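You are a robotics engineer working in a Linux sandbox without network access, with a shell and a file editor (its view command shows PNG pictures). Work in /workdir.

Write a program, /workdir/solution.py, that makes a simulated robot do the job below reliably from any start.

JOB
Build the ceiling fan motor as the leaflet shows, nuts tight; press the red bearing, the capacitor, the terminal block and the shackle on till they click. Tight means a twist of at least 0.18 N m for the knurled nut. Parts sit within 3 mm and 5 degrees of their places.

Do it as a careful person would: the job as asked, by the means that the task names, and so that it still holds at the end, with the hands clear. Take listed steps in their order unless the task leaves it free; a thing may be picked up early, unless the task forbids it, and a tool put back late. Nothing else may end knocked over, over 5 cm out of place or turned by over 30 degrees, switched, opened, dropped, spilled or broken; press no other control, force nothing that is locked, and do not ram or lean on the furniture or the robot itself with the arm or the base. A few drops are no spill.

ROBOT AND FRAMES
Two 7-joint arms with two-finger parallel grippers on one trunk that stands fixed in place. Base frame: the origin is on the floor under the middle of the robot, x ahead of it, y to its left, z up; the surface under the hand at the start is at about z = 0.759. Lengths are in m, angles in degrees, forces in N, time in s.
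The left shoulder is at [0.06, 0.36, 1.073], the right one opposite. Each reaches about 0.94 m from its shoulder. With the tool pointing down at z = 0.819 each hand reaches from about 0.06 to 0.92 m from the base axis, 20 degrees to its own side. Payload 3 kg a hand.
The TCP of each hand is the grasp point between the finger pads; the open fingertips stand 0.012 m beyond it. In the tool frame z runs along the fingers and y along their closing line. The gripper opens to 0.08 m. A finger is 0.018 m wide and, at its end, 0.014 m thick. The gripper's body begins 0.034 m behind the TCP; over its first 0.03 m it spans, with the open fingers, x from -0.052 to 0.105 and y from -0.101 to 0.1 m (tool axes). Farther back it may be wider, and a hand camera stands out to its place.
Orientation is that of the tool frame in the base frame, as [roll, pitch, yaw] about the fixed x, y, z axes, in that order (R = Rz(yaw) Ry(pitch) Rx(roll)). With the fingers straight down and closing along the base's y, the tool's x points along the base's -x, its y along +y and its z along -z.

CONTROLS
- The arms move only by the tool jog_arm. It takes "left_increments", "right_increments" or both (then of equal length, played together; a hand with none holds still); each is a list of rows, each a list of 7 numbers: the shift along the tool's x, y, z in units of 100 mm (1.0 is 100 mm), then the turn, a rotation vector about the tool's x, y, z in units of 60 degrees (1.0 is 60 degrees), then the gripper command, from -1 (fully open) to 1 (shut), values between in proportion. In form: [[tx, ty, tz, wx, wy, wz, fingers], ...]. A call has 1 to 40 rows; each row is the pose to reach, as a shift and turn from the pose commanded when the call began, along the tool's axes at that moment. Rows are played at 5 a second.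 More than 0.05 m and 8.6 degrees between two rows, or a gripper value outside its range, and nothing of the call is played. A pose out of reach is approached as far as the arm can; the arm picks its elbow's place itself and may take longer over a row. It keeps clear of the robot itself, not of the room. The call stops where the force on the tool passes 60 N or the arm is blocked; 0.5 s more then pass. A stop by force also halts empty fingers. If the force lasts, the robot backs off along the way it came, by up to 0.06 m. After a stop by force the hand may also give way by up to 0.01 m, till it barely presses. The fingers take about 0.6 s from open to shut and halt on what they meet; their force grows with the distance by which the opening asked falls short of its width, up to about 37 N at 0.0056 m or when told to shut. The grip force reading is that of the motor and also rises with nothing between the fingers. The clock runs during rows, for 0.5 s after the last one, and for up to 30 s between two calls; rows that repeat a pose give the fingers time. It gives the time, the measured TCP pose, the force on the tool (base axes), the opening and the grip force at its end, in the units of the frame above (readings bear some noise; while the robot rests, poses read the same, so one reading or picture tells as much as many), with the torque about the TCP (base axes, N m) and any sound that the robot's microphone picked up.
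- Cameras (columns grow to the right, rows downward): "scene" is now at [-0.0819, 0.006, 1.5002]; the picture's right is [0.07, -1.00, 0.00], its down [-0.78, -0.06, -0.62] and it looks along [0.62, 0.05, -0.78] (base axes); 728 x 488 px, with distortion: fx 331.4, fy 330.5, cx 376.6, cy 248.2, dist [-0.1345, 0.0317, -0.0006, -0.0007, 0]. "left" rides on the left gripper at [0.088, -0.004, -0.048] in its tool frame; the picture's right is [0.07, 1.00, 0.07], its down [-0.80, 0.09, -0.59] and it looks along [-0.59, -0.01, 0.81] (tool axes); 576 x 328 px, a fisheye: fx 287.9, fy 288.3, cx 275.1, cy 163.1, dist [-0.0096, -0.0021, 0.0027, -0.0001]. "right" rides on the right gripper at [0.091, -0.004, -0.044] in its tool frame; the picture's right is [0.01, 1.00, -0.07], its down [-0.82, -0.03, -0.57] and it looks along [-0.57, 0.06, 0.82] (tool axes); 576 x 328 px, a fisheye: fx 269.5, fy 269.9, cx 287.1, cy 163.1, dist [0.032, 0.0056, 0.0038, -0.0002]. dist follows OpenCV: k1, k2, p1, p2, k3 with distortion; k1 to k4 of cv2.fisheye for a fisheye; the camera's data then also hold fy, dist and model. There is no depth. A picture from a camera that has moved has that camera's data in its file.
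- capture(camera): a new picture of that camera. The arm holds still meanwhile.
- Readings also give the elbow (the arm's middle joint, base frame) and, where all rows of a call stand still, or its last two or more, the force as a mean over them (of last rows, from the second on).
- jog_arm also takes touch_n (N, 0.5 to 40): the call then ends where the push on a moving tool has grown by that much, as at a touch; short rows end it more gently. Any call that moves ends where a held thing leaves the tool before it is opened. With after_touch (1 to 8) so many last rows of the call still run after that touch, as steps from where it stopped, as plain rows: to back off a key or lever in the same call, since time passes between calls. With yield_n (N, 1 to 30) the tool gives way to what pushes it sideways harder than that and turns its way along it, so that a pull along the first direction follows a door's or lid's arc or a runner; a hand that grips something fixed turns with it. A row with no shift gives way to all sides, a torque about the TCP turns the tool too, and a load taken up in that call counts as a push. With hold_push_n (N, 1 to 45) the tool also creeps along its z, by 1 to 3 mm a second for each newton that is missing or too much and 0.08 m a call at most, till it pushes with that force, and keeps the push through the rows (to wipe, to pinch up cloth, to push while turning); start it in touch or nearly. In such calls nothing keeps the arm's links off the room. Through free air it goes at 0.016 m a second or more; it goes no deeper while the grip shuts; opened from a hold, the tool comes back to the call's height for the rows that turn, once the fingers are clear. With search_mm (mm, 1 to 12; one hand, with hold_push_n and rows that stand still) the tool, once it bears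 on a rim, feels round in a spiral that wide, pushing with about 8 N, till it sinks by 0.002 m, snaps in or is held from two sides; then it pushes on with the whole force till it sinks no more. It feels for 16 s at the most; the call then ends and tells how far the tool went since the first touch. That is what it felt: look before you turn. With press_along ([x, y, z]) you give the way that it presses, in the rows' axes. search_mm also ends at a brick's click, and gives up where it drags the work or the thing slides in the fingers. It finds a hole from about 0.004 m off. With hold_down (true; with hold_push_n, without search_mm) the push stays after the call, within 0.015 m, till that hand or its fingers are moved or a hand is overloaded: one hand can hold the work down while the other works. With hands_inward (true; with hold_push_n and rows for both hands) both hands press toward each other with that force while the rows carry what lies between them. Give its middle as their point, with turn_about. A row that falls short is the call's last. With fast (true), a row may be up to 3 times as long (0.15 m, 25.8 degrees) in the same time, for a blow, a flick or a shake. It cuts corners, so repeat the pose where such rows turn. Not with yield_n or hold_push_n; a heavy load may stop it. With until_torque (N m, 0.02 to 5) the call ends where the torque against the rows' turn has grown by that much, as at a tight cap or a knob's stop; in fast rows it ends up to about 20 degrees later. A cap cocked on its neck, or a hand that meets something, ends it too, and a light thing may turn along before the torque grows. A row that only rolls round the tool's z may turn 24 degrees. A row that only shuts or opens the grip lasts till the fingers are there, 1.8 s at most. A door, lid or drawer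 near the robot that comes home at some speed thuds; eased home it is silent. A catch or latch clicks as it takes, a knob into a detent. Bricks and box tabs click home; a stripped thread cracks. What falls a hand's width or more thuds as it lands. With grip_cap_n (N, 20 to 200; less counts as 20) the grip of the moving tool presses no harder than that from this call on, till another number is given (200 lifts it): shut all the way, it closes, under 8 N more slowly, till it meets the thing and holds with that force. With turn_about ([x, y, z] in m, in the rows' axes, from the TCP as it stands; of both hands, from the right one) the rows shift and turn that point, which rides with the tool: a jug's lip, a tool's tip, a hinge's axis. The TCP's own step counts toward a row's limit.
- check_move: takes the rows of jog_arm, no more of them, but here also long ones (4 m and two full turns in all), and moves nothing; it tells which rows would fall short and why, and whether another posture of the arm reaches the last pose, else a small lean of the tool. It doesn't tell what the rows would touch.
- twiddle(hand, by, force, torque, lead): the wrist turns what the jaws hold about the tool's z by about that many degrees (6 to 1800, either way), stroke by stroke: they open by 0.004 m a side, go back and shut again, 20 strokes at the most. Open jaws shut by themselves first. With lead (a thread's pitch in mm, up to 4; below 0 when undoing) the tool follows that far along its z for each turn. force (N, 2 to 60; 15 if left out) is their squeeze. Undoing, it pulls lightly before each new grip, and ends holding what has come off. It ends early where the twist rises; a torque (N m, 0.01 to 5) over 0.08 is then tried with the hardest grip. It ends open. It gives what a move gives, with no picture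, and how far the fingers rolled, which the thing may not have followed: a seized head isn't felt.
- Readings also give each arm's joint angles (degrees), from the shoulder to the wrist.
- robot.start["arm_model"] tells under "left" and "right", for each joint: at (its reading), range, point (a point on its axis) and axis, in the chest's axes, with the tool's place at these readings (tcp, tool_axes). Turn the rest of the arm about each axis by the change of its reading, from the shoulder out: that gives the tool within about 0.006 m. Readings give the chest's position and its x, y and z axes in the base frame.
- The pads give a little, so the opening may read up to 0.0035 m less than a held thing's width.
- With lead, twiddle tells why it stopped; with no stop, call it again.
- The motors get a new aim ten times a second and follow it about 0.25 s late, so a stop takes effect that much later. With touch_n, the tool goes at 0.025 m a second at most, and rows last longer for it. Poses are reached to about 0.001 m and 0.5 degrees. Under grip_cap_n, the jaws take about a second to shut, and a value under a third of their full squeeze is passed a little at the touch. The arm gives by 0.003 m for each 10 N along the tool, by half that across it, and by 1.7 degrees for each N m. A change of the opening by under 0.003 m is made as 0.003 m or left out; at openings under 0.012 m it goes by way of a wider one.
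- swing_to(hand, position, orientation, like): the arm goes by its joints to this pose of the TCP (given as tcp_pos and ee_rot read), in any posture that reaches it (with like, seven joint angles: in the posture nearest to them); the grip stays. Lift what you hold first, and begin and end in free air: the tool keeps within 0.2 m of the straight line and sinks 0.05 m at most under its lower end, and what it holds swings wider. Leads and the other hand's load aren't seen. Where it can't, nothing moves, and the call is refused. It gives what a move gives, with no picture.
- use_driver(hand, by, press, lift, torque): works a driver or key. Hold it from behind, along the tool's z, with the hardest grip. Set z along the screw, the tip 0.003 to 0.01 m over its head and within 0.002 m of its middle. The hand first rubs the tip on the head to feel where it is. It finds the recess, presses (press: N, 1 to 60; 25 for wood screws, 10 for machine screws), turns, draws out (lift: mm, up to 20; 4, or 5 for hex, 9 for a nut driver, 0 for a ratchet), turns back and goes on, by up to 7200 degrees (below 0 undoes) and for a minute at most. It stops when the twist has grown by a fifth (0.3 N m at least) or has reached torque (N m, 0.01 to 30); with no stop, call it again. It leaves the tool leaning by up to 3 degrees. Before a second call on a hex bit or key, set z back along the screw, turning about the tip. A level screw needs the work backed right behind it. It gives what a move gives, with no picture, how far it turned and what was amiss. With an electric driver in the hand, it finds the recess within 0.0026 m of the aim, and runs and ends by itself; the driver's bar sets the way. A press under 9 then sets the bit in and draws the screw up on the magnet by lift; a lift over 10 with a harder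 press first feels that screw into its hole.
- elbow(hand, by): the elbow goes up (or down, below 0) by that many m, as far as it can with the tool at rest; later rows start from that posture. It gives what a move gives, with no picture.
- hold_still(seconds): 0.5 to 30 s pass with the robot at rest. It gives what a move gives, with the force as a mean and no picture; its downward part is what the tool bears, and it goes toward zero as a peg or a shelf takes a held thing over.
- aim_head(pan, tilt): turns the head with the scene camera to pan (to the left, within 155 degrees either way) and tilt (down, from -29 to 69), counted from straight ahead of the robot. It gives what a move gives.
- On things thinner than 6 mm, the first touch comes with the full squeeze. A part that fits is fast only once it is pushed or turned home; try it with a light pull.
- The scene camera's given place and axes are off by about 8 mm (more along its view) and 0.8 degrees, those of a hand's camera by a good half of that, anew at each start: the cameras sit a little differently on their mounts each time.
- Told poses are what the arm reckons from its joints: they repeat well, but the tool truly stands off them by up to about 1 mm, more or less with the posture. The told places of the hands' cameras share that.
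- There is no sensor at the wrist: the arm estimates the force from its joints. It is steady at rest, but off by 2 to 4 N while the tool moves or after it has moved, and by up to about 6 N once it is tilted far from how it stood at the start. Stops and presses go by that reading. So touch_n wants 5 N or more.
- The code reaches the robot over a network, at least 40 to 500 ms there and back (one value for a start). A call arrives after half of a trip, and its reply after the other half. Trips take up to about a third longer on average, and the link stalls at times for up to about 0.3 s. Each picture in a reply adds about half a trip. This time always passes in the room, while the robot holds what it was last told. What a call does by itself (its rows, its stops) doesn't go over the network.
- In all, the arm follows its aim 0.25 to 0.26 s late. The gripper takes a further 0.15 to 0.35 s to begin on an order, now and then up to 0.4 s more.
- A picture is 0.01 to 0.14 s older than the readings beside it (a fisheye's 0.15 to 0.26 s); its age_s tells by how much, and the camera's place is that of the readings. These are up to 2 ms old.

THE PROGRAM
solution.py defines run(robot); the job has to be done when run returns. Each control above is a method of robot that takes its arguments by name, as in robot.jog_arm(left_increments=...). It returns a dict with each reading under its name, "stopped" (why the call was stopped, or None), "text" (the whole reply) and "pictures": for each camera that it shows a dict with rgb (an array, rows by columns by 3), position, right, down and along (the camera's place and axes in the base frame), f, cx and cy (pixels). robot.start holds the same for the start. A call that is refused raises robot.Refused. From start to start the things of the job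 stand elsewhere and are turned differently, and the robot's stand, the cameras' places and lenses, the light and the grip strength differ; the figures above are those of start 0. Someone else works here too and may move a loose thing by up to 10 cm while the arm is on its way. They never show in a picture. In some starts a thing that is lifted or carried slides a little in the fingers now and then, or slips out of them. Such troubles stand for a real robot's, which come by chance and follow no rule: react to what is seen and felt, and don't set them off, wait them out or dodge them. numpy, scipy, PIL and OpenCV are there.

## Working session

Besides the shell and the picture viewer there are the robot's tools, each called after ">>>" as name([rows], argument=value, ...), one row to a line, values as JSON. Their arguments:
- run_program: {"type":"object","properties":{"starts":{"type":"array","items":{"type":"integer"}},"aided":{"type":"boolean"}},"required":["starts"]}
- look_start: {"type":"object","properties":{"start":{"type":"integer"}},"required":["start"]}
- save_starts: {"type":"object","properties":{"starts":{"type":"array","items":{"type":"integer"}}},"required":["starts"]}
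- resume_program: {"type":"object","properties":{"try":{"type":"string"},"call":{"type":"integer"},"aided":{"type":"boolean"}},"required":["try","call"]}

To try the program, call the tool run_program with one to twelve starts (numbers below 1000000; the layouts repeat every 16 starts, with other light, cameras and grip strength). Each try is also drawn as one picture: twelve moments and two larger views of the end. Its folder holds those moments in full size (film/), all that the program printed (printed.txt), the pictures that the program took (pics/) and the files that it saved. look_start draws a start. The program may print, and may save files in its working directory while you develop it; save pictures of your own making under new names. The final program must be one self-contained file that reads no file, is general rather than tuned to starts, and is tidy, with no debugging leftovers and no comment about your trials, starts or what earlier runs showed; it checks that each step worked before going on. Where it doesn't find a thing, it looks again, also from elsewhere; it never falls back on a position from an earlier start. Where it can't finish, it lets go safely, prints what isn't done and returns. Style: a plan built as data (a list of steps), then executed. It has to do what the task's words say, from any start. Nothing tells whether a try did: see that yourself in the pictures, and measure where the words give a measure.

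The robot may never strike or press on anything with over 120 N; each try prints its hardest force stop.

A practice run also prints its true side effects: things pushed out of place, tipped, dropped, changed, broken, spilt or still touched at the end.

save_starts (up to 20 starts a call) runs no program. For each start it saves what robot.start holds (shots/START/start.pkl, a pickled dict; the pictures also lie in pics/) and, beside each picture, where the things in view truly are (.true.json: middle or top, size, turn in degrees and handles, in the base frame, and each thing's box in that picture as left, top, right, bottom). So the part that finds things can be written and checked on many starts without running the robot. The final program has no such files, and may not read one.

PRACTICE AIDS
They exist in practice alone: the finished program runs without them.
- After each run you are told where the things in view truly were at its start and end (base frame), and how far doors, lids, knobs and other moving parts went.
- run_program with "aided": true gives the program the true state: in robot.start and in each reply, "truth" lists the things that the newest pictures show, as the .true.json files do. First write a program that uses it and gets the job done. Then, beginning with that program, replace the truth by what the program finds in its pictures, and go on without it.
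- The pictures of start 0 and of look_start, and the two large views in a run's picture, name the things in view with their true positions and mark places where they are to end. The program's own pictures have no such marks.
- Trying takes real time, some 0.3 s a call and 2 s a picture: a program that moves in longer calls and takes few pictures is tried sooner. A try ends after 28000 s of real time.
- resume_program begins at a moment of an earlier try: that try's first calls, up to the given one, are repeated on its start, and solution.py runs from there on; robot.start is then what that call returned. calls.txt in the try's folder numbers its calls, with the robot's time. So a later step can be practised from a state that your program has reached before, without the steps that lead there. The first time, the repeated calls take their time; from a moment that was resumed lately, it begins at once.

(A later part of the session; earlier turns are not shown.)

View /workdir/v/a.png

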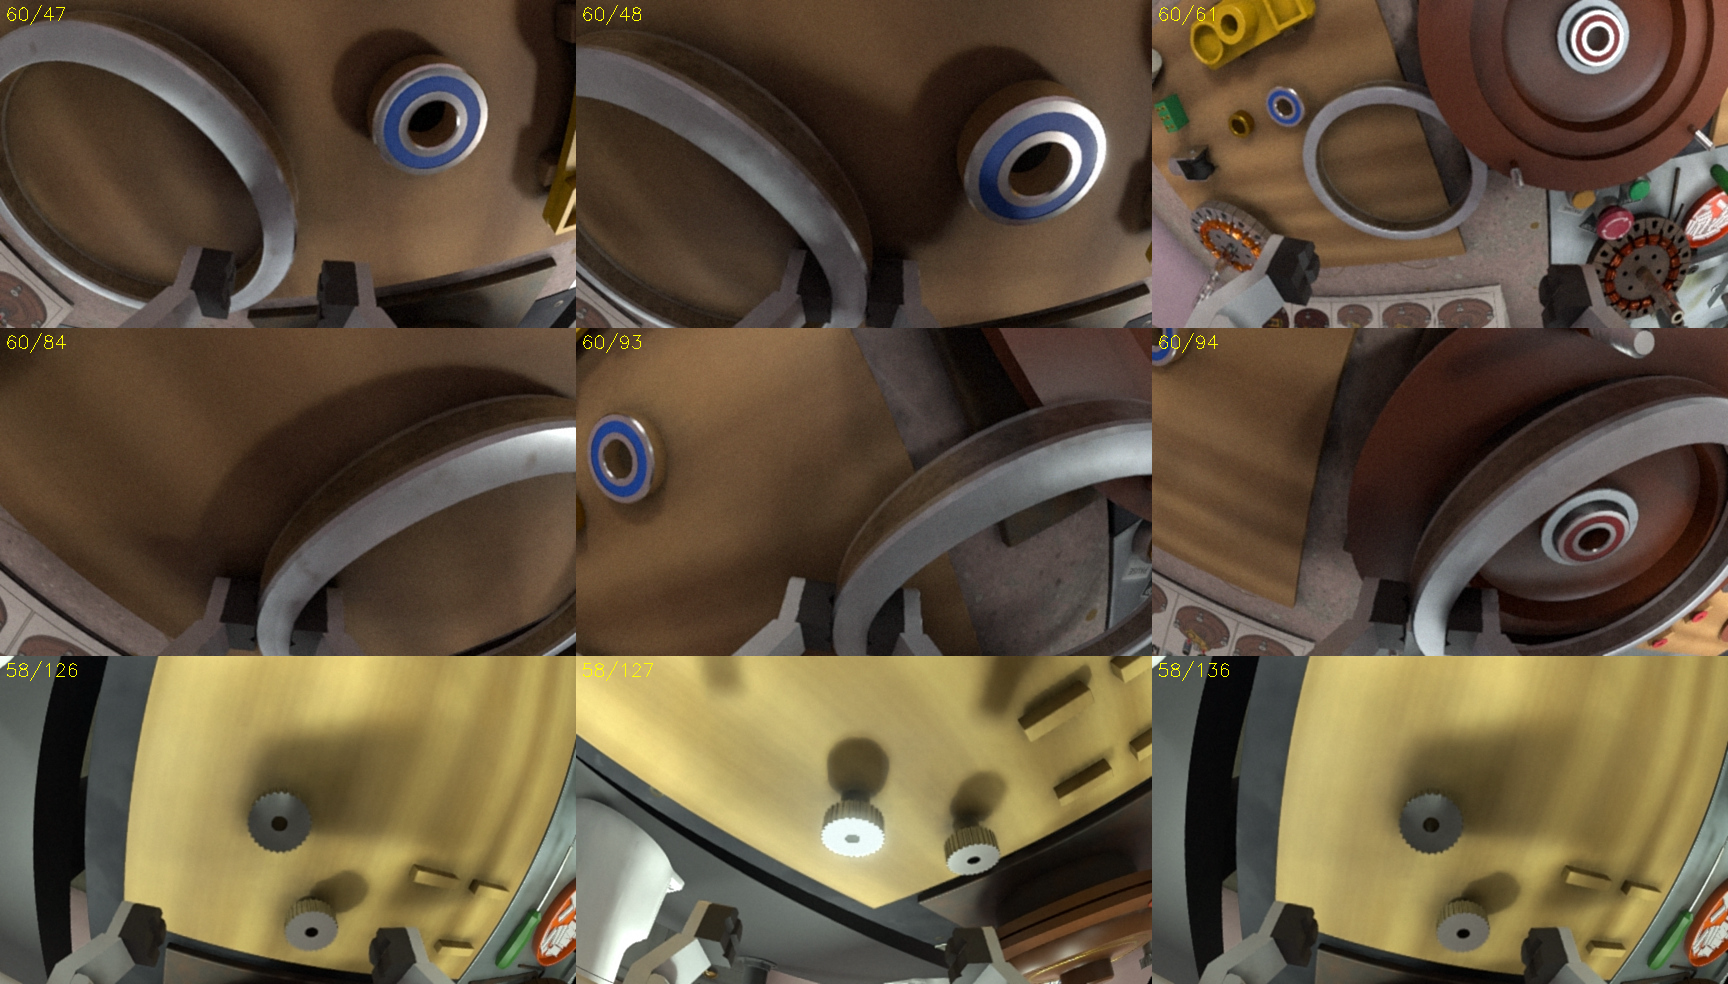

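```bash
cd /workdir; ls; wc -l src/*.py; ls tries 2>/dev/null | tail -15
```

```text
all.py
build.sh
cal0.py
cs.sh
d.sh
dat.py
data
dims.py
dr.sh
e.py
e1.py
e2.py
e3.py
e4.py
ed.py
exp
f.sh
final.py
final_041.py
geo.py
gu.sh
items.pkl
lg.sh
lib.py
lp.py
mc.sh
meas0.py
mont.py
o1.txt
o2.txt
pics
prep.py
pv.py
runs
sec.sh
shots
solution.py
src
src_041
src_043
start0
t1.py
t10.py
t11.py
t12.py
t13.py
t14.py
t2.py
t20.py
t21.py
t22.py
t23.py
t24.py
t25.py
t26.py
t27.py
t3.py
t30.py
t31.py
t32.py
t33.py
t34.py
t35.py
t36.py
t37.py
t4.py
t40.py
t41.py
t42.py
t43.py
t44.py
t45.py
t46.py
t47.py
t48.py
t49.py
t5.py
t50.py
t51.py
t52.py
t53.py
t54.py
t55.py
t56.py
t57.py
t58.py
t59.py
t6.py
t60.py
t61.py
t62.py
t63.py
t64.py
t65.py
t66.py
t67.py
t68.py
t69.py
t7.py
t8.py
t9.py
v
v0.pkl
v1.pkl
v2.pkl
w.sh
wb.py
x.sh
zoom.py
   118 src/a_head.py
   229 src/b_model.py
    60 src/b_parts.py
    26 src/base0.py
   184 src/c_picture.py
   100 src/d_vision.py
   121 src/d_wide.py
    82 src/dev.py
   206 src/e_arm.py
   297 src/f_bench.py
   198 src/g_grasp.py
   231 src/h_shop.py
   129 src/i_hold.py
   343 src/j_steps.py
    64 src/m_plan.py
    33 src/survey.py
  2421 total
```

```bash
cd /workdir; cat src/g_grasp.py
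```

```text
# ------------------------------------------------------------------------- grasps

@dataclass
class Grasp:
    """A way to hold a part: the tool's pose in the part's frame, and the width between the pads.

    grounded: whether the fingertips have to be set down on what the part lies on.
    sweep: how far one pad pushes the part along the tool's y before the other pad meets it.
    """
    tool: Pose
    width: float
    cost: float
    grounded: bool = False
    sweep: float = 0.0


def pinches(width, low, pitches, best=0, yaws=(0,), depth=9, off_axis=0.0, cost=0):
    """Grasps across a part's axis, in millimetres. The pads reach down to low and past the axis by depth."""
    grasps = []
    for yaw, pitch in itertools.product(yaws, pitches):
        rot = turn(Z, yaw) @ turn(Y, pitch) @ DOWN
        pinch = np.array([0, off_axis, low + depth * abs(rot[2, 2])]) * MM + HALF_PAD * abs(rot[2, 0]) * Z
        tool = Pose(pinch + rot @ (0, 0, depth * MM - FINGERTIP), rot)
        grasps.append(Grasp(tool, width * MM, cost + 0.15 * abs(pitch - best)))
    return grasps


def washer_pinches(below, pitches, rolls, cost):
    """Grasps of a washer near the pads' low corners, with both tips at least that many millimetres below it."""
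    grasps = []
    for pitch, roll in itertools.product(pitches, rolls):
        rot = turn(X, roll) @ turn(Y, pitch) @ DOWN
        tips = -(below * MM + WASHER.radius * abs(rot[2, 1])) * Z
        tool = Pose(tips + rot @ ((4.5 if below > 0 else 6.5) * MM * np.sign(pitch), 0, -FINGERTIP), rot)
        grasps.append(Grasp(tool, 2 * WASHER.radius, cost + 0.1 * abs(pitch) + abs(roll), grounded=below < 0))
    return grasps


SLIGHT, STEEP = (0, 15, -15, 30, -30), (0, 15, -15, 30, -30, 45, -45, 60, -60, 75, -75, 90, -90)
GRASPS = {
    RED_BEARING: pinches(35, 4.5, STEEP[:7], depth=4),
    ROTOR: pinches(11.5, 1.5, SLIGHT[:3], yaws=(0, 180), off_axis=70.25),
    STATOR: pinches(14, 95, SLIGHT),
    SPACER: pinches(23, 2.5, STEEP[:7]),
    BLUE_BEARING: pinches(35, 2, STEEP[:7]),
    COVER: pinches(46, 21.5, (*SLIGHT, 45), best=45, yaws=range(0, 90, 15)),
    WASHER: (washer_pinches(4.5, SLIGHT[:3], [0], 0) + washer_pinches(2.2, (*SLIGHT, 8, -8), (0, 4, -4), 4)
             + washer_pinches(0.8, (*SLIGHT, 8, -8), (0, 4, -4, 7, -7, 9.5, -9.5), 12)
             + washer_pinches(-0.9, SLIGHT[:3], [0], 40)),
    NUT: pinches(25, 10.5, (*STEEP, -40), depth=7),
    COLLAR: pinches(32, 4, STEEP[:7], depth=7),
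    CARRIER: pinches(26.6, 7, SLIGHT, yaws=(0, 180), depth=7) + pinches(26.6, 12, SLIGHT, yaws=(90, 270), depth=5, cost=8),
    BLOCK: pinches(31.4, 7.5, STEEP, depth=5) + pinches(17.6, 7.5, STEEP, yaws=(90,), depth=5, cost=2),
    CAPACITOR: pinches(27, 15, SLIGHT[:3], depth=9) + pinches(27, 26, STEEP, depth=6, cost=3),
    SHACKLE: pinches(29, 33, STEEP, yaws=(90,), depth=5) + pinches(25, 33, STEEP, depth=5, cost=4),
}

# Clearance round the hand in millimetres, the room beside each pad, and the cost of working that close.
CLOSENESS = ((6, 8.5 * MM, 0), (3, 5.5 * MM, 5), (1, 3.5 * MM, 20))


def makeshift_grasps(bench, part):
    """Ways to pinch a part however it lies, with the fingertips as low as its surroundings let them go."""
    cleared, body, grasps = bench.surroundings(part, without=part), np.vstack([solid.surface(12 * MM) for solid in HAND]), []
    skin = part.pose.apply(thinned(part.shape.fine_skin, 2000))
    lengthwise = heading(part.pose.rot[:, 0 if abs(part.pose.rot[2, 0]) < 0.3 and part.shape.period else 2])
    pitches, margin = ([0], 1) if part.shape is WASHER else ((*SLIGHT, 45, 52, 59), 3)
    offsets = [(aside, share) for aside in (0, -5, 5) for share in (0, -1, 1) if part.shape is WASHER or not aside * share]
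    for yaw, pitch, (aside, share) in itertools.product(range(0, 360, 15), pitches, offsets):
        rot = turn(Z, lengthwise + yaw) @ turn(Y, pitch) @ DOWN
        across = (skin - part.middle) @ rot[:, 1]
        width = round(np.ptp(across), 3)
        if width > min(np.ptp(skin @ turn(Z, other) @ rot[:, 1]) for other in (-30, -15, 15, 30)) + 2 * MM:
            continue
        sweep = share * max(0.0, (WIDEST - width) / 2 - 3.5 * MM)
        tool = Pose(part.middle + rot @ (aside * MM, (across.min() + across.max()) / 2 + sweep, -4 * MM), rot)
        fingers = np.vstack([finger_points(gap) for gap in np.linspace(width, width + 2 * abs(sweep) + 11 * MM, 4)])
        lacks = [cleared.depth(tool.apply(fingers)).max() + 0.5 * MM, cleared.depth(tool.apply(body), margin).max() + 2 * MM]
        lack = max(0.0, *lacks)
        tool = tool.shifted(lack * Z)
        between = tool.local(skin) + sweep * Y
        between = between[(np.abs(between[:, 0]) < HALF_PAD) & (np.abs(between[:, 2] - 3 * MM) < HALF_PAD)]
        ends = [between[side * between[:, 1] > width / 2 - (3 * MM if part.shape.period else 0.03 * width)] for side in (-1, 1)]
        if width < WIDEST - 18 * MM and all(map(len, ends)):
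            skew = angle_between(ends[1].mean(0) - ends[0].mean(0), Y)
            cost = 0.5 * skew + 0.1 * abs(pitch) + 0.5 * abs(aside) + lack / MM + 15 * abs(share)
            grasps += [Grasp(part.pose.inverse() @ tool, width, cost, lacks[0] == lack > 4 * MM, sweep)] * int(skew < 15)
    return grasps


@dataclass
class Transfer:
    """How a part gets to a goal.

    spin: the part's end pose in the goal's frame.
    rise: how far above the goal the hand has to let go.
    """
    arm: Arm
    grasp: Grasp
    opening: float
    goal: Pose
    spin: Pose
    rise: float


def within_reach(bench, arm, tool, margin=10):
    """Whether the arm gets there on its own side of the robot, with its elbow clear of the wall."""
    angles = arm.kinematics.solve(tool, margin) if tool.pos[1] * arm.inward < 0.27 else None
    if angles is None:
        return False
    shoulder, _, _, elbow, wrist, *_ = (bench.wall_gap(point[None]) for point in arm.kinematics.forward(angles)[1])
    return elbow > min(0.13, shoulder - 0.02) and wrist > 0.09


def plan_transfer(bench, arms, part, goals, drop, shunned, makeshift=None):
    """The easiest way to take a part and let it go at most drop above one of the goals, or None.

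    shunned: tool poses at which taking it has not worked.
    makeshift: grasps to use in place of the part's own, where it only has to be moved or turned over.
    """
    grasps, spins = (makeshift, [Pose()]) if makeshift else (GRASPS[part.shape], part.shape.spins)
    crowded, cleared, emptied = bench.surroundings(part), bench.surroundings(part, without=part), bench.relief(without=part)
    perched = np.median(cleared.depth(part.pose.pos + (part.shape.radius + 5 * MM) * spokes(24))) < -2 * MM

    def for_taking(arm, grasp, tool):
        clearance = -cleared.depth(tool.apply(finger_points(grasp.width))).max() if tool.axis[2] < -0.3 else 0
        if clearance > 0 and (makeshift or not (grasp.grounded and perched)):
            for margin, slack, cost in CLOSENESS:
                opening = min(WIDEST, grasp.width + 2 * (abs(grasp.sweep) + slack))
                hand = tool.apply(arm.outline(opening))
                if crowded.depth(hand, margin).max() < 0 and bench.wall_gap(hand) > 2 * margin * MM:
                    repeats = sum(tool.near(other, 30 * MM, 25) for other in shunned)
                    yield cost + arm.strain(tool) + 0.03 * (180 - tool.tilt) + 6 * repeats, opening
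                    return

    def for_leaving(arm, grasp, tool):
        for margin, _, cost in CLOSENESS if tool.axis[2] < 0.1 else ():
            rise = max(0.0, emptied.depth(tool.apply(arm.outline(grasp.width + 7 * MM)), margin).max())
            if rise <= drop:
                yield cost + arm.strain(tool) + 2 * rise / drop, rise
                return

    options = []
    for arm, grasp in itertools.product(arms, grasps):
        grips = [(spin, spin @ grasp.tool) for spin in spins]
        takes = [(*take, spin, part.pose @ grip) for spin, grip in grips for take in for_taking(arm, grasp, part.pose @ grip)]
        leaves = [(*leave, goal, spin, goal @ grip) for goal in goals if takes for spin, grip in grips
                  for leave in for_leaving(arm, grasp, goal @ grip)]
        for (take_cost, opening, first, start), (leave_cost, rise, goal, second, end) in itertools.product(takes, leaves):
            twist = start.offset(end)[1] * (1 if part.shape is STATOR else 0.02)
            cost = grasp.cost + take_cost + leave_cost + twist
            options.append((cost, start, end, arm, grasp, opening, goal, first, second, rise))
    reaches, margin = lru_cache(maxsize=None)(within_reach), 2 if part.shape is WASHER else 10
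    for cost, start, end, arm, grasp, opening, goal, first, second, rise in sorted(options, key=lambda option: option[0]):
        if reaches(bench, arm, start, margin) and reaches(bench, arm, end) and reaches(bench, arm, end.shifted(0.1 * Z)):
            log("plan", part.shape.name, arm.side, "cost", cost, "pitch", 180 - grasp.tool.tilt, "open", opening / MM, "yaws", start.yaw - 180, end.yaw - 180, "tilts", 180 - start.tilt, 180 - end.tilt, "rise", rise / MM)  # DEV
            return Transfer(arm, replace(grasp, tool=first @ grasp.tool), opening, goal, second @ first.inverse(), rise)
    return None


def plan_detour(bench, arms, part, shunned):
    """A transfer to a free spot that brings a part a quarter turn nearer to upright, or else into a handier lie; or None.

    Where the hand cannot get low enough for the whole turn, the part is let go leaning and falls the rest of the way.
    """
    lie, upended = part.pose, part.pose.tilt > 135
    leans = (0, 6, 12, 22) if upended else (0, 15, 30) if part.shape.height < 20 * MM else (0, 6, 12)
    headings = lie.yaw + np.arange(0, 360, 90) if upended else [heading(lie.axis)]
    ways = [[turn(Y, tilt - lie.tilt) @ turn(Z, -way) @ lie.rot for way in headings]
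            for tilt in (*(90 * upended + lean for lean in leans if lean < lie.tilt), lie.tilt)]
    kinds, cleared = (None, makeshift_grasps(bench, part)), bench.relief(without=part)

    def handy(goal):
        """Whether the part will stand there, or lie so that a leaning hand can take it by its top."""
        tool = Pose(goal.apply(part.shape.middle) + 10 * MM * Z, turn(Z, heading(goal.axis)) @ turn(Y, 48) @ DOWN)
        return goal.tilt < 40 or any(cleared.depth(tool.apply(arm.body), 12).max() < 0 and within_reach(bench, arm, tool, 15)
                                     for arm in arms)

    for rots, spot, grasps in itertools.product((*ways, None), bench.free_spots(part), kinds):
        goals = [part.shape.lying(turn(Z, yaw) @ rot, spot) for rot in rots or [lie.rot] for yaw in (0, 45, -45, 90, -90)]
        goals = list(filter(handy, goals)) if rots else goals
        transfer = goals and plan_transfer(bench, arms, part, goals, (3 if lie.tilt > 20 else 8) * MM, shunned, grasps)
        if transfer:
            return transfer
    return None


def hindrance(bench, arms, part):
    """A loose neighbour that keeps the hands from a part."""
    others = [other for other in bench.known(without=part) if other.shape in KIT and not other.seat]
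    for other in sorted(others, key=lambda other: np.linalg.norm(other.middle - part.middle) - other.shape.radius)[:3]:
        tidied = copy.copy(bench)
        tidied.parts = [p for p in bench.parts if p is not other]
        if plan_detour(tidied, arms, part, ()) and plan_detour(bench, arms, other, ()):
            return other
    raise Trouble(f"there is no way to grip the {part.shape.name}")
```

```bash
cd /workdir; cat src/i_hold.py
```

```text
# ------------------------------------------------------------------------- taking and carrying

LIGHT_TOUCH, FIRM_TOUCH = 7, 20  # newtons
CATCH = 0.5 * MM  # a hole finds its pin from this far off


class Hold:
    """A part in the fingers. pose is the part's pose in the tool frame."""

    def __init__(self, shop, part, transfer):
        self.shop, self.part, self.arm, self.grasp = shop, part, transfer.arm, transfer.grasp
        self.opening = transfer.opening
        self.pose = self.grasp.tool.inverse().shifted(self.grasp.sweep * Y)
        self.looks = self.origin = None

    def take(self, pictures):
        """Goes over the part, makes sure that it is still there, and grips it."""
        shop, arm, part, grasp = self.shop, self.arm, self.part, self.grasp
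        tool = part.pose @ grasp.tool
        above = (shop.bench.relief().depth(tool.apply(finger_points(0)), 6).max() + 8 * MM) * Z
        shop.travel(arm, tool.shifted(above), self.opening)
        picture, blockers = arm.look(), shop.bench.blockers(part.middle, part)
        own = [p for p in (*pictures, picture) if np.array_equal(p.focal, picture.focal)]
        pose = fit(part.shape, part.pose, own, SLIDE, COARSE[2:], blockers)
        score = match(part.shape, fit(part.shape, pose, [picture], SLIDE, FINE, blockers), [picture], blockers=blockers)[0]
        log("hover", score, pose.pos - part.pose.pos, pose.yaw - part.pose.yaw, fit(part.shape, pose, [picture], SLIDE, FINE, blockers).pos - pose.pos)  # DEV
        if score < 0.4 * part.shape.least:
            raise Trouble(f"the {part.shape.name} has moved")
        part.pose, tool = pose, pose @ grasp.tool
        arm.settle(tool.shifted(above), within=0.7 * MM)
        arm.move(tool.shifted(-3 * MM * Z * grasp.grounded), (1 if grasp.grounded else 3) * MM, touch_n=LIGHT_TOUCH)
        arrived = arm.pose.near(tool, 2.5 * MM, 2) or not arm.stopped
        log("  down", arm.pose.pos - tool.pos, arm.force * MM, arm.stopped and "touch")  # DEV
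        if arrived and grasp.grounded:
            openings = list(np.arange(grasp.width - 2 * MM, self.opening, 3.5 * MM)[::-1]) + [grasp.width - 2 * MM] * 3
            arm.follow([arm.pose.shifted(0.2 * MM * Z)] * len(openings), openings)
            log("  shut", arm.pose.pos - tool.pos, arm.force * MM, arm.gap / MM, arm.squeeze)  # DEV
        if arrived and not (grasp.grounded and part.shape is WASHER):  # a hard grip would ride up over its thin edge
            arm.grip(0)
        log("gripped", arrived, arm.gap / MM, grasp.width / MM, arm.pose.pos - tool.pos, arm.squeeze)  # DEV
        if not (arrived and self.firm):
            arm.grip(self.opening)
            arm.move(tool.shifted(above), 10 * MM)
            raise Trouble(f"the fingers missed the {part.shape.name}")
        self.pose = self.pose.shifted(arm.pose.local(tool.pos) * (1, 0, 1))
        self.origin, self.looks = part.pose, arm.look().in_frame(arm.pose)
        part.lose()

    @property
    def firm(self):
        return -4 * MM < self.arm.gap - self.grasp.width < 2.5 * MM and self.arm.squeeze > 4

    @property
    def where(self):
        """The part's pose in the base frame."""
        return self.arm.pose @ self.pose

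    def tool_for(self, pose):
        return pose @ self.pose.inverse()

    def check(self, picture):
        """Takes note if a picture shows that the part has slid down or turned in the fingers."""
        slip = find_slip(self.part.shape, self.pose, self.looks, picture.in_frame(picture.tool))
        if not slip:
            raise Trouble(f"the {self.part.shape.name} has shifted in the fingers")
        self.pose = slip @ self.pose

    def carry(self, pose):
        """Lifts the part gently and brings it to a pose."""
        if self.arm.move(self.arm.aim.shifted(8 * MM * Z), 3 * MM) and self.firm:
            self.shop.travel(self.arm, self.tool_for(pose), hold=self)
        if not self.firm:
            raise Trouble(f"the {self.part.shape.name} slipped out")

    def lower(self, pose, touch=LIGHT_TOUCH):
        """Moves the part to a pose until it meets something; gives how far above the pose it then is."""
        self.arm.move(self.tool_for(pose), 1.5 * MM, touch_n=touch)
        log("lower", touch, self.where.pos - pose.pos, "F", self.arm.force * MM, self.arm.heard)  # DEV
        return (self.where.pos - pose.pos)[2]

    def feel_in(self, seat, touch, enough):
        """Lowers the part; where it meets a rim, tries the likeliest places nearby. Tells whether it got that low."""
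        lever = self.part.shape.radius * np.radians(1)
        spread = (0.7 * MM, 0.7 * MM, max(0.4 * MM, 0.4 * lever) * bool(self.part.shape.period))
        doubt = np.random.default_rng(0).standard_t(4, (3000, 3)) * spread
        guesses, level = doubt, np.inf
        aim = seat
        for _ in range(20):
            short = self.lower(aim, touch)
            log("  at", self.where.pos - seat.pos)  # DEV
            if short < enough or not self.firm:
                return short < enough
            tried = np.array([*((self.where.pos + aim.pos) / 2 - seat.pos)[:2], wrap(aim.yaw - seat.yaw) * lever])
            if short < level - 4 * MM:
                guesses, level = doubt + tried / 2, short
            guesses = guesses[np.linalg.norm(guesses - tried, axis=1) > CATCH]
            x, y, arc = guesses[KDTree(guesses).query_ball_point(guesses[:300], CATCH, return_length=True).argmax()]
            aim = seat.shifted(np.array([x, y, 0])).turned(turn(Z, arc / lever))
            clear = self.tool_for(aim.shifted((short + 2.5 * MM) * Z))
            self.arm.follow([self.arm.aim.at_height(clear.pos[2])] * 2 + [clear] * 2)
        return False

    def let_go(self):
        """Takes the push off, opens, and draws the fingers up clear of the part."""
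        arm = self.arm
        for _ in range(5):
            arm.move(arm.pose.shifted(0.3 * MM * Z), 2 * MM)
            log("  unload", arm.force * MM, self.where.pos)  # DEV
            if arm.force[2] < 3:
                break
        self.part.pose, self.part.last_seen = self.where, self.where.pos
        arm.grip(self.grasp.width + 7 * MM)
        arm.move(arm.aim.shifted(20 * MM * Z), 7 * MM)

    def put_down(self, pose):
        self.carry(pose.shifted(12 * MM * Z))
        self.lower(pose.shifted(-2 * MM * Z))
        self.let_go()

    def give_back(self):
        """After a failure, puts the part back where it lay, or notes where it fell."""
        try:
            if self.origin and not self.part.pose and self.firm:
                self.put_down(self.origin)
        finally:
            if not self.part.pose:
                self.part.last_seen = self.where.pos
```

```bash
cd /workdir; cat src/h_shop.py
```

```text
# ------------------------------------------------------------------------- moving and looking

# Views of the housing for calibrating a camera: yaw toward the other arm, tilt and distance.
CALIBRATION_VIEWS = ((0, 0, 0.30), (0, 30, 0.22), (-55, 0, 0.19), (0, 0, 0.17),
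                     (60, 25, 0.21), (110, 0, 0.18), (170, 0, 0.20), (120, 25, 0.26))
# Points of the bench frame to look at for a view of the whole bench, and to wait at.
SURVEY_POINTS = ((-0.09, -0.03), (-0.07, -0.18), (0.1, -0.2), (0.1, -0.35), (-0.07, -0.33), (-0.07, -0.48), (0.1, -0.5),
                 (-0.07, 0.5), (0.04, 0.43), (-0.08, 0.36), (-0.09, 0.22), (0.04, 0.22), (0.04, 0.1), (-0.09, 0.08))
PARKING = {"right": (0.1, -0.38, 0.2), "left": (0.06, 0.46, 0.2)}


class Workshop:
    """The two arms at the bench. One arm works at a time while the other waits aside."""

    def __init__(self, robot):
        self.robot = robot
        self.arms = [Arm(robot, "right"), Arm(robot, "left")]
        self.bench = Bench(Pose((0.5, 0.0, 0.81)))  # straight ahead, until the housing has been seen
        self.working = None
        self.motor_seen_by = None

    def arm_for(self, point):
        return self.arms[int(self.bench.frame.local(point)[1] > 0.02)]

    def engage(self, arm):
        """Makes an arm the working one, and parks the other."""
        if self.working not in (None, arm):
            self.park(self.working)
        self.working = arm

    def park(self, arm):
        self.travel(arm, Pose(self.bench.frame.apply(PARKING[arm.side]), DOWN))

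    def travel(self, arm, goal, opening=WIDEST, hold=None):
        """Moves a hand to a pose anywhere over the bench: briskly if it is empty, else low and gently."""
        self.engage(arm)
        airspace = self.bench.airspace(without=hold and hold.part)
        if hold:
            arm.aim = arm.pose
            points = np.vstack([arm.outline(hold.grasp.width), hold.pose.apply(hold.part.shape.skin)])
        else:
            points = np.vstack([arm.body, *map(finger_points, np.linspace(arm.gap, opening, 3).round(3))])
            lack = airspace.depth(arm.pose.apply(points), 4).max() + 4 * MM
            if lack > 0:
                arm.move(arm.aim.shifted(lack * Z), 15 * MM)
            arm.opening = opening
        for way in (self.glide, self.swing) if hold else (self.swing, self.glide):
            path = way(arm, goal, points, airspace)
            if path:
                if not arm.follow(paced(path, 22 * MM if hold else 45 * MM)):
                    raise Trouble(f"the {arm.side} arm did not get through ({arm.stopped})")
                return
        raise Trouble(f"there is no way for the {arm.side} arm")

    def glide(self, arm, goal, points, airspace):
        """A path to goal that carries the points just over everything in the way, or None."""
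        first, last = (arm.kinematics.solve(pose, margin=-10) for pose in (arm.aim, goal))
        if last is None:
            return None
        path = [arm.aim, *arm.kinematics.sweep(arm.angles if first is None else first, last)[1:-1], goal]
        for k, pose in enumerate(path):
            wanted = min(4 * k, 4 * (len(path) - 1 - k), 20) * MM
            path[k] = pose.shifted(max(0.0, wanted - self.bench.wall_gap(pose.apply(points))) * self.bench.frame.rot[:, 1])
        heights = np.array([pose.pos[2] + airspace.depth(pose.apply(points), 12).max() + 12 * MM for pose in path])
        heights = np.maximum(heights, min(arm.aim.pos[2], goal.pos[2]))
        heights[[0, -1]] = np.maximum(heights[[0, -1]], (arm.aim.pos[2], goal.pos[2]))
        heights = grey_dilation(heights, structure=-10 * MM * np.maximum(np.abs(np.arange(-25, 26)) - 1, 0), mode="nearest")
        heights = np.minimum(np.maximum.accumulate(heights), np.maximum.accumulate(heights[::-1])[::-1])
        path = [arm.aim, *(pose.at_height(z) for pose, z in zip(path, heights)), goal]
        return path if arm.can_follow(path[1:]) else None

    def swing(self, arm, goal, points, airspace):
        """Rises as far as needed and swings over goal by the joints; gives the path from there, or None."""
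        over = goal
        for _ in range(4):
            angles = arm.kinematics.solve(over, margin=0)
            if angles is None:
                break
            sweep = arm.kinematics.sweep(arm.angles, angles)
            swept = np.array([pose.apply(points) for pose in sweep])
            if self.bench.wall_gap(swept).min() < 15 * MM:
                break
            lacks = airspace.depth(swept, 12).max(1) + 14 * MM
            if lacks.max() < 0:
                return arm.swing(over, angles) and [arm.aim, goal]
            lower_end = min(arm.aim.pos[2], over.pos[2])
            height = max(max(pose.pos[2], lower_end) + lack for pose, lack in zip(sweep, lacks) if lack >= 0) + 8 * MM
            over = goal.at_height(max(over.pos[2], height))
            if arm.aim.pos[2] < height and not arm.follow(paced([arm.aim, arm.aim.at_height(height)], 35 * MM)):
                break
        return None

    def view_pose(self, arm, point, yaw, tilt, distance):
        """The tool's pose at which its camera looks straight at a point."""
        rot = self.bench.frame.rot @ turn(Z, yaw) @ turn(Y, tilt) @ DOWN
        return Pose(point - rot @ arm.mount.apply(distance * Z), rot)

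    def views(self, arm, point, distance, count=2, subject=None):
        """Pictures of a point from different sides, from which nothing stands before it."""
        bench, pictures, choices = self.bench, [], []
        airspace, others = bench.airspace(), bench.relief(without=subject)
        for yaw, tilt, extra in itertools.product(range(-180, 180, 20), (-15, 0, 15, 30), (0, 0.03, 0.07, 0.12)):
            tool = self.view_pose(arm, point, yaw, tilt, distance + extra)
            hand, sight = tool.apply(arm.outline(WIDEST)), np.linspace(point, (tool @ arm.mount).pos, 60)[6:]
            if airspace.depth(hand, 12).max() < -15 * MM and bench.wall_gap(hand) > 25 * MM:
                hidden = others.depth(sight, 6).max() > 0
                choices.append((arm.strain(tool) + 150 * extra + 8 * hidden + 0.03 * abs(tilt - 15 * (count == 1))
                                + 3 * (tilt < 0), tool))

        def sameness(tool):
            return sum(max(0.0, 38 - angle_between((tool @ arm.mount).axis, p.pose.axis)) for p in pictures)

        while len(pictures) < count:
            choices.sort(key=lambda choice: choice[0] + 0.01 * choice[1].offset(arm.aim)[1] + sameness(choice[1]))
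            tool = next((tool for _, tool in choices if within_reach(bench, arm, tool)), None)
            if tool is None:
                raise Trouble("there is no free view")
            self.travel(arm, tool)
            pictures.append(arm.look())
        return pictures

    def find_housing(self, pictures, floors):
        """The housing's pose in some pictures, or None."""
        cells = grid(np.arange(0.25, 0.8, 3 * MM), np.arange(-0.3, 0.3, 3 * MM), [np.mean(floors)])[:, :, 0]
        finds = [recognise(HOUSING, spot, pictures, floors) for spot in likely_spots(HOUSING, pictures, [cells], 2)]
        score, pose = max(finds, key=lambda find: find[0], default=(0, None))
        log("housing", score)  # DEV
        if score < HOUSING.least:
            return None
        pose = steady(HOUSING, pose, pictures)
        return Pose(pose.pos, turn(Z, wrap(pose.yaw, 90)))

    def get_bearings(self):
        """Finds the housing, which sets the bench frame, and calibrates both cameras over it."""
        right, left = self.arms
        self.park(right)
        for aside in (0.0, 0.12, -0.12):
            self.travel(left, self.view_pose(left, self.bench.frame.pos + aside * Y, 0, 10, 0.3))
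            frame = self.find_housing([left.look()], self.bench.frame.pos[2] + np.array([-40, -30, -20]) * MM)
            if frame:
                frame = Pose(frame.pos)
                break
        for arm in (left, right):
            if not frame:
                raise Trouble("the lower housing is not to be seen")
            self.bench, pictures = Bench(frame), []
            for yaw, tilt, distance in CALIBRATION_VIEWS:
                tool = self.view_pose(arm, frame.pos, yaw * arm.inward, tilt, distance)
                if within_reach(self.bench, arm, tool):
                    self.travel(arm, tool)
                    pictures.append(arm.look())
            arm.mount_error = find_mount_error(pictures)
            for picture in pictures:
                picture.pose = picture.told @ arm.mount_error
            frame = self.find_housing(pictures, frame.pos[2] + np.arange(-46, -13, 4) * MM)
            frame = frame and self.feel_height(arm, frame)
        if not frame:
            raise Trouble("the lower housing is not to be seen")
        self.bench = Bench(frame)

    def feel_height(self, arm, frame):
        """Touches the rim of the housing's hub, and corrects the heights of the camera and of the frame by that."""
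        self.bench, tool = Bench(frame), frame @ Pose((HUB_RIM * MM + FINGERTIP) * Z, DOWN)
        self.travel(arm, tool.shifted(12 * MM * Z), 32 * MM)
        arm.settle(tool.shifted(8 * MM * Z), within=1 * MM)
        arm.move(tool.shifted(-10 * MM * Z), 1.5 * MM, touch_n=10)
        log("touched", (arm.pose.pos - tool.pos), arm.force * MM)  # DEV
        arm.move(tool.at_height(arm.pose.pos[2] - 3 * MM), 1.5 * MM)
        rise = arm.pose.pos[2] - tool.pos[2]
        log("NOTE", "height", rise / MM, arm.force * MM, truth(HOUSING, frame))  # DEV
        arm.move(tool.shifted(12 * MM * Z), 6 * MM)
        if abs(rise) > 6 * MM:
            raise Trouble("the lower housing is not where it seemed to be")
        arm.mount_error = arm.told_mount.inverse() @ arm.mount.shifted(-rise * Z)
        return frame.shifted(rise * Z)

    def survey(self):
        """Pictures of the whole bench."""
        points = self.bench.frame.apply([(*point, BOARD * MM) for point in SURVEY_POINTS])
        return [self.views(self.arm_for(point), point, 0.26, count=1)[0] for point in points]

    def seek(self, part):
        """Looks for a lost part where it was last, and then all over the bench."""
        pictures = []
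        if part.last_seen is not None:
            below = np.array([*part.last_seen[:2], self.bench.floors[2]])
            pictures = self.views(self.arm_for(below), below, 0.24, count=3)
            self.bench.take_stock(pictures)
            self.bench.rummage(part, pictures)
            self.bench.search(pictures)
        if not part.pose:
            pictures += self.survey()
            self.bench.take_stock(pictures)
            self.bench.search(pictures)
        if not part.pose:
            raise Trouble(f"the {part.shape.name} is not to be seen")

    def examine(self, part):
        """Gets the exact pose of a loose part from close pictures, and gives these."""
        for _ in range(3):
            if not part.pose:
                self.seek(part)
            shape, blockers = part.shape, self.bench.blockers(part.middle, part)
            pictures = self.views(self.arm_for(part.middle), part.middle, 0.12 + 0.8 * shape.radius, subject=part)
            score, pose = reconsider(shape, part.pose, pictures, self.bench.floors, blockers)
            log("examine", shape.name, score, pose.apply(shape.middle), "tilt", pose.tilt, "yaw", pose.yaw, "change", pose.apply(shape.middle) - part.middle)  # DEV
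            if not shape.period:
                pose = pose @ Pose(rot=turn(Z, heading(self.bench.frame.rot[:, 0] @ pose.rot)))
            if score > shape.least:
                self.bench.note(part, pose)
                part.last_seen = part.middle
                self.bench.take_stock(pictures)
            else:
                self.bench.mirages.append(part.middle)
                part.lose()
            confirmed = bool(part.pose)
            self.bench.search(pictures)
            if confirmed:
                return pictures
        raise Trouble(f"the {part.shape.name} is not where it seemed to be")

    def watch_motor(self, arm, point, guide=HOUSING):
        """Follows the motor in close pictures of a point of its frame; steps back to find it if it has been moved."""
        bench = self.bench
        if not bench.track_motor(self.views(arm, bench.housing.pose.apply(point), 0.16), guide):
            bench.track_motor(self.views(arm, bench.housing.pose.pos, 0.28), reach=120)
            if not bench.track_motor(self.views(arm, bench.housing.pose.apply(point), 0.2), guide):
                raise Trouble("the motor is not to be seen")
        self.motor_seen_by = arm
```

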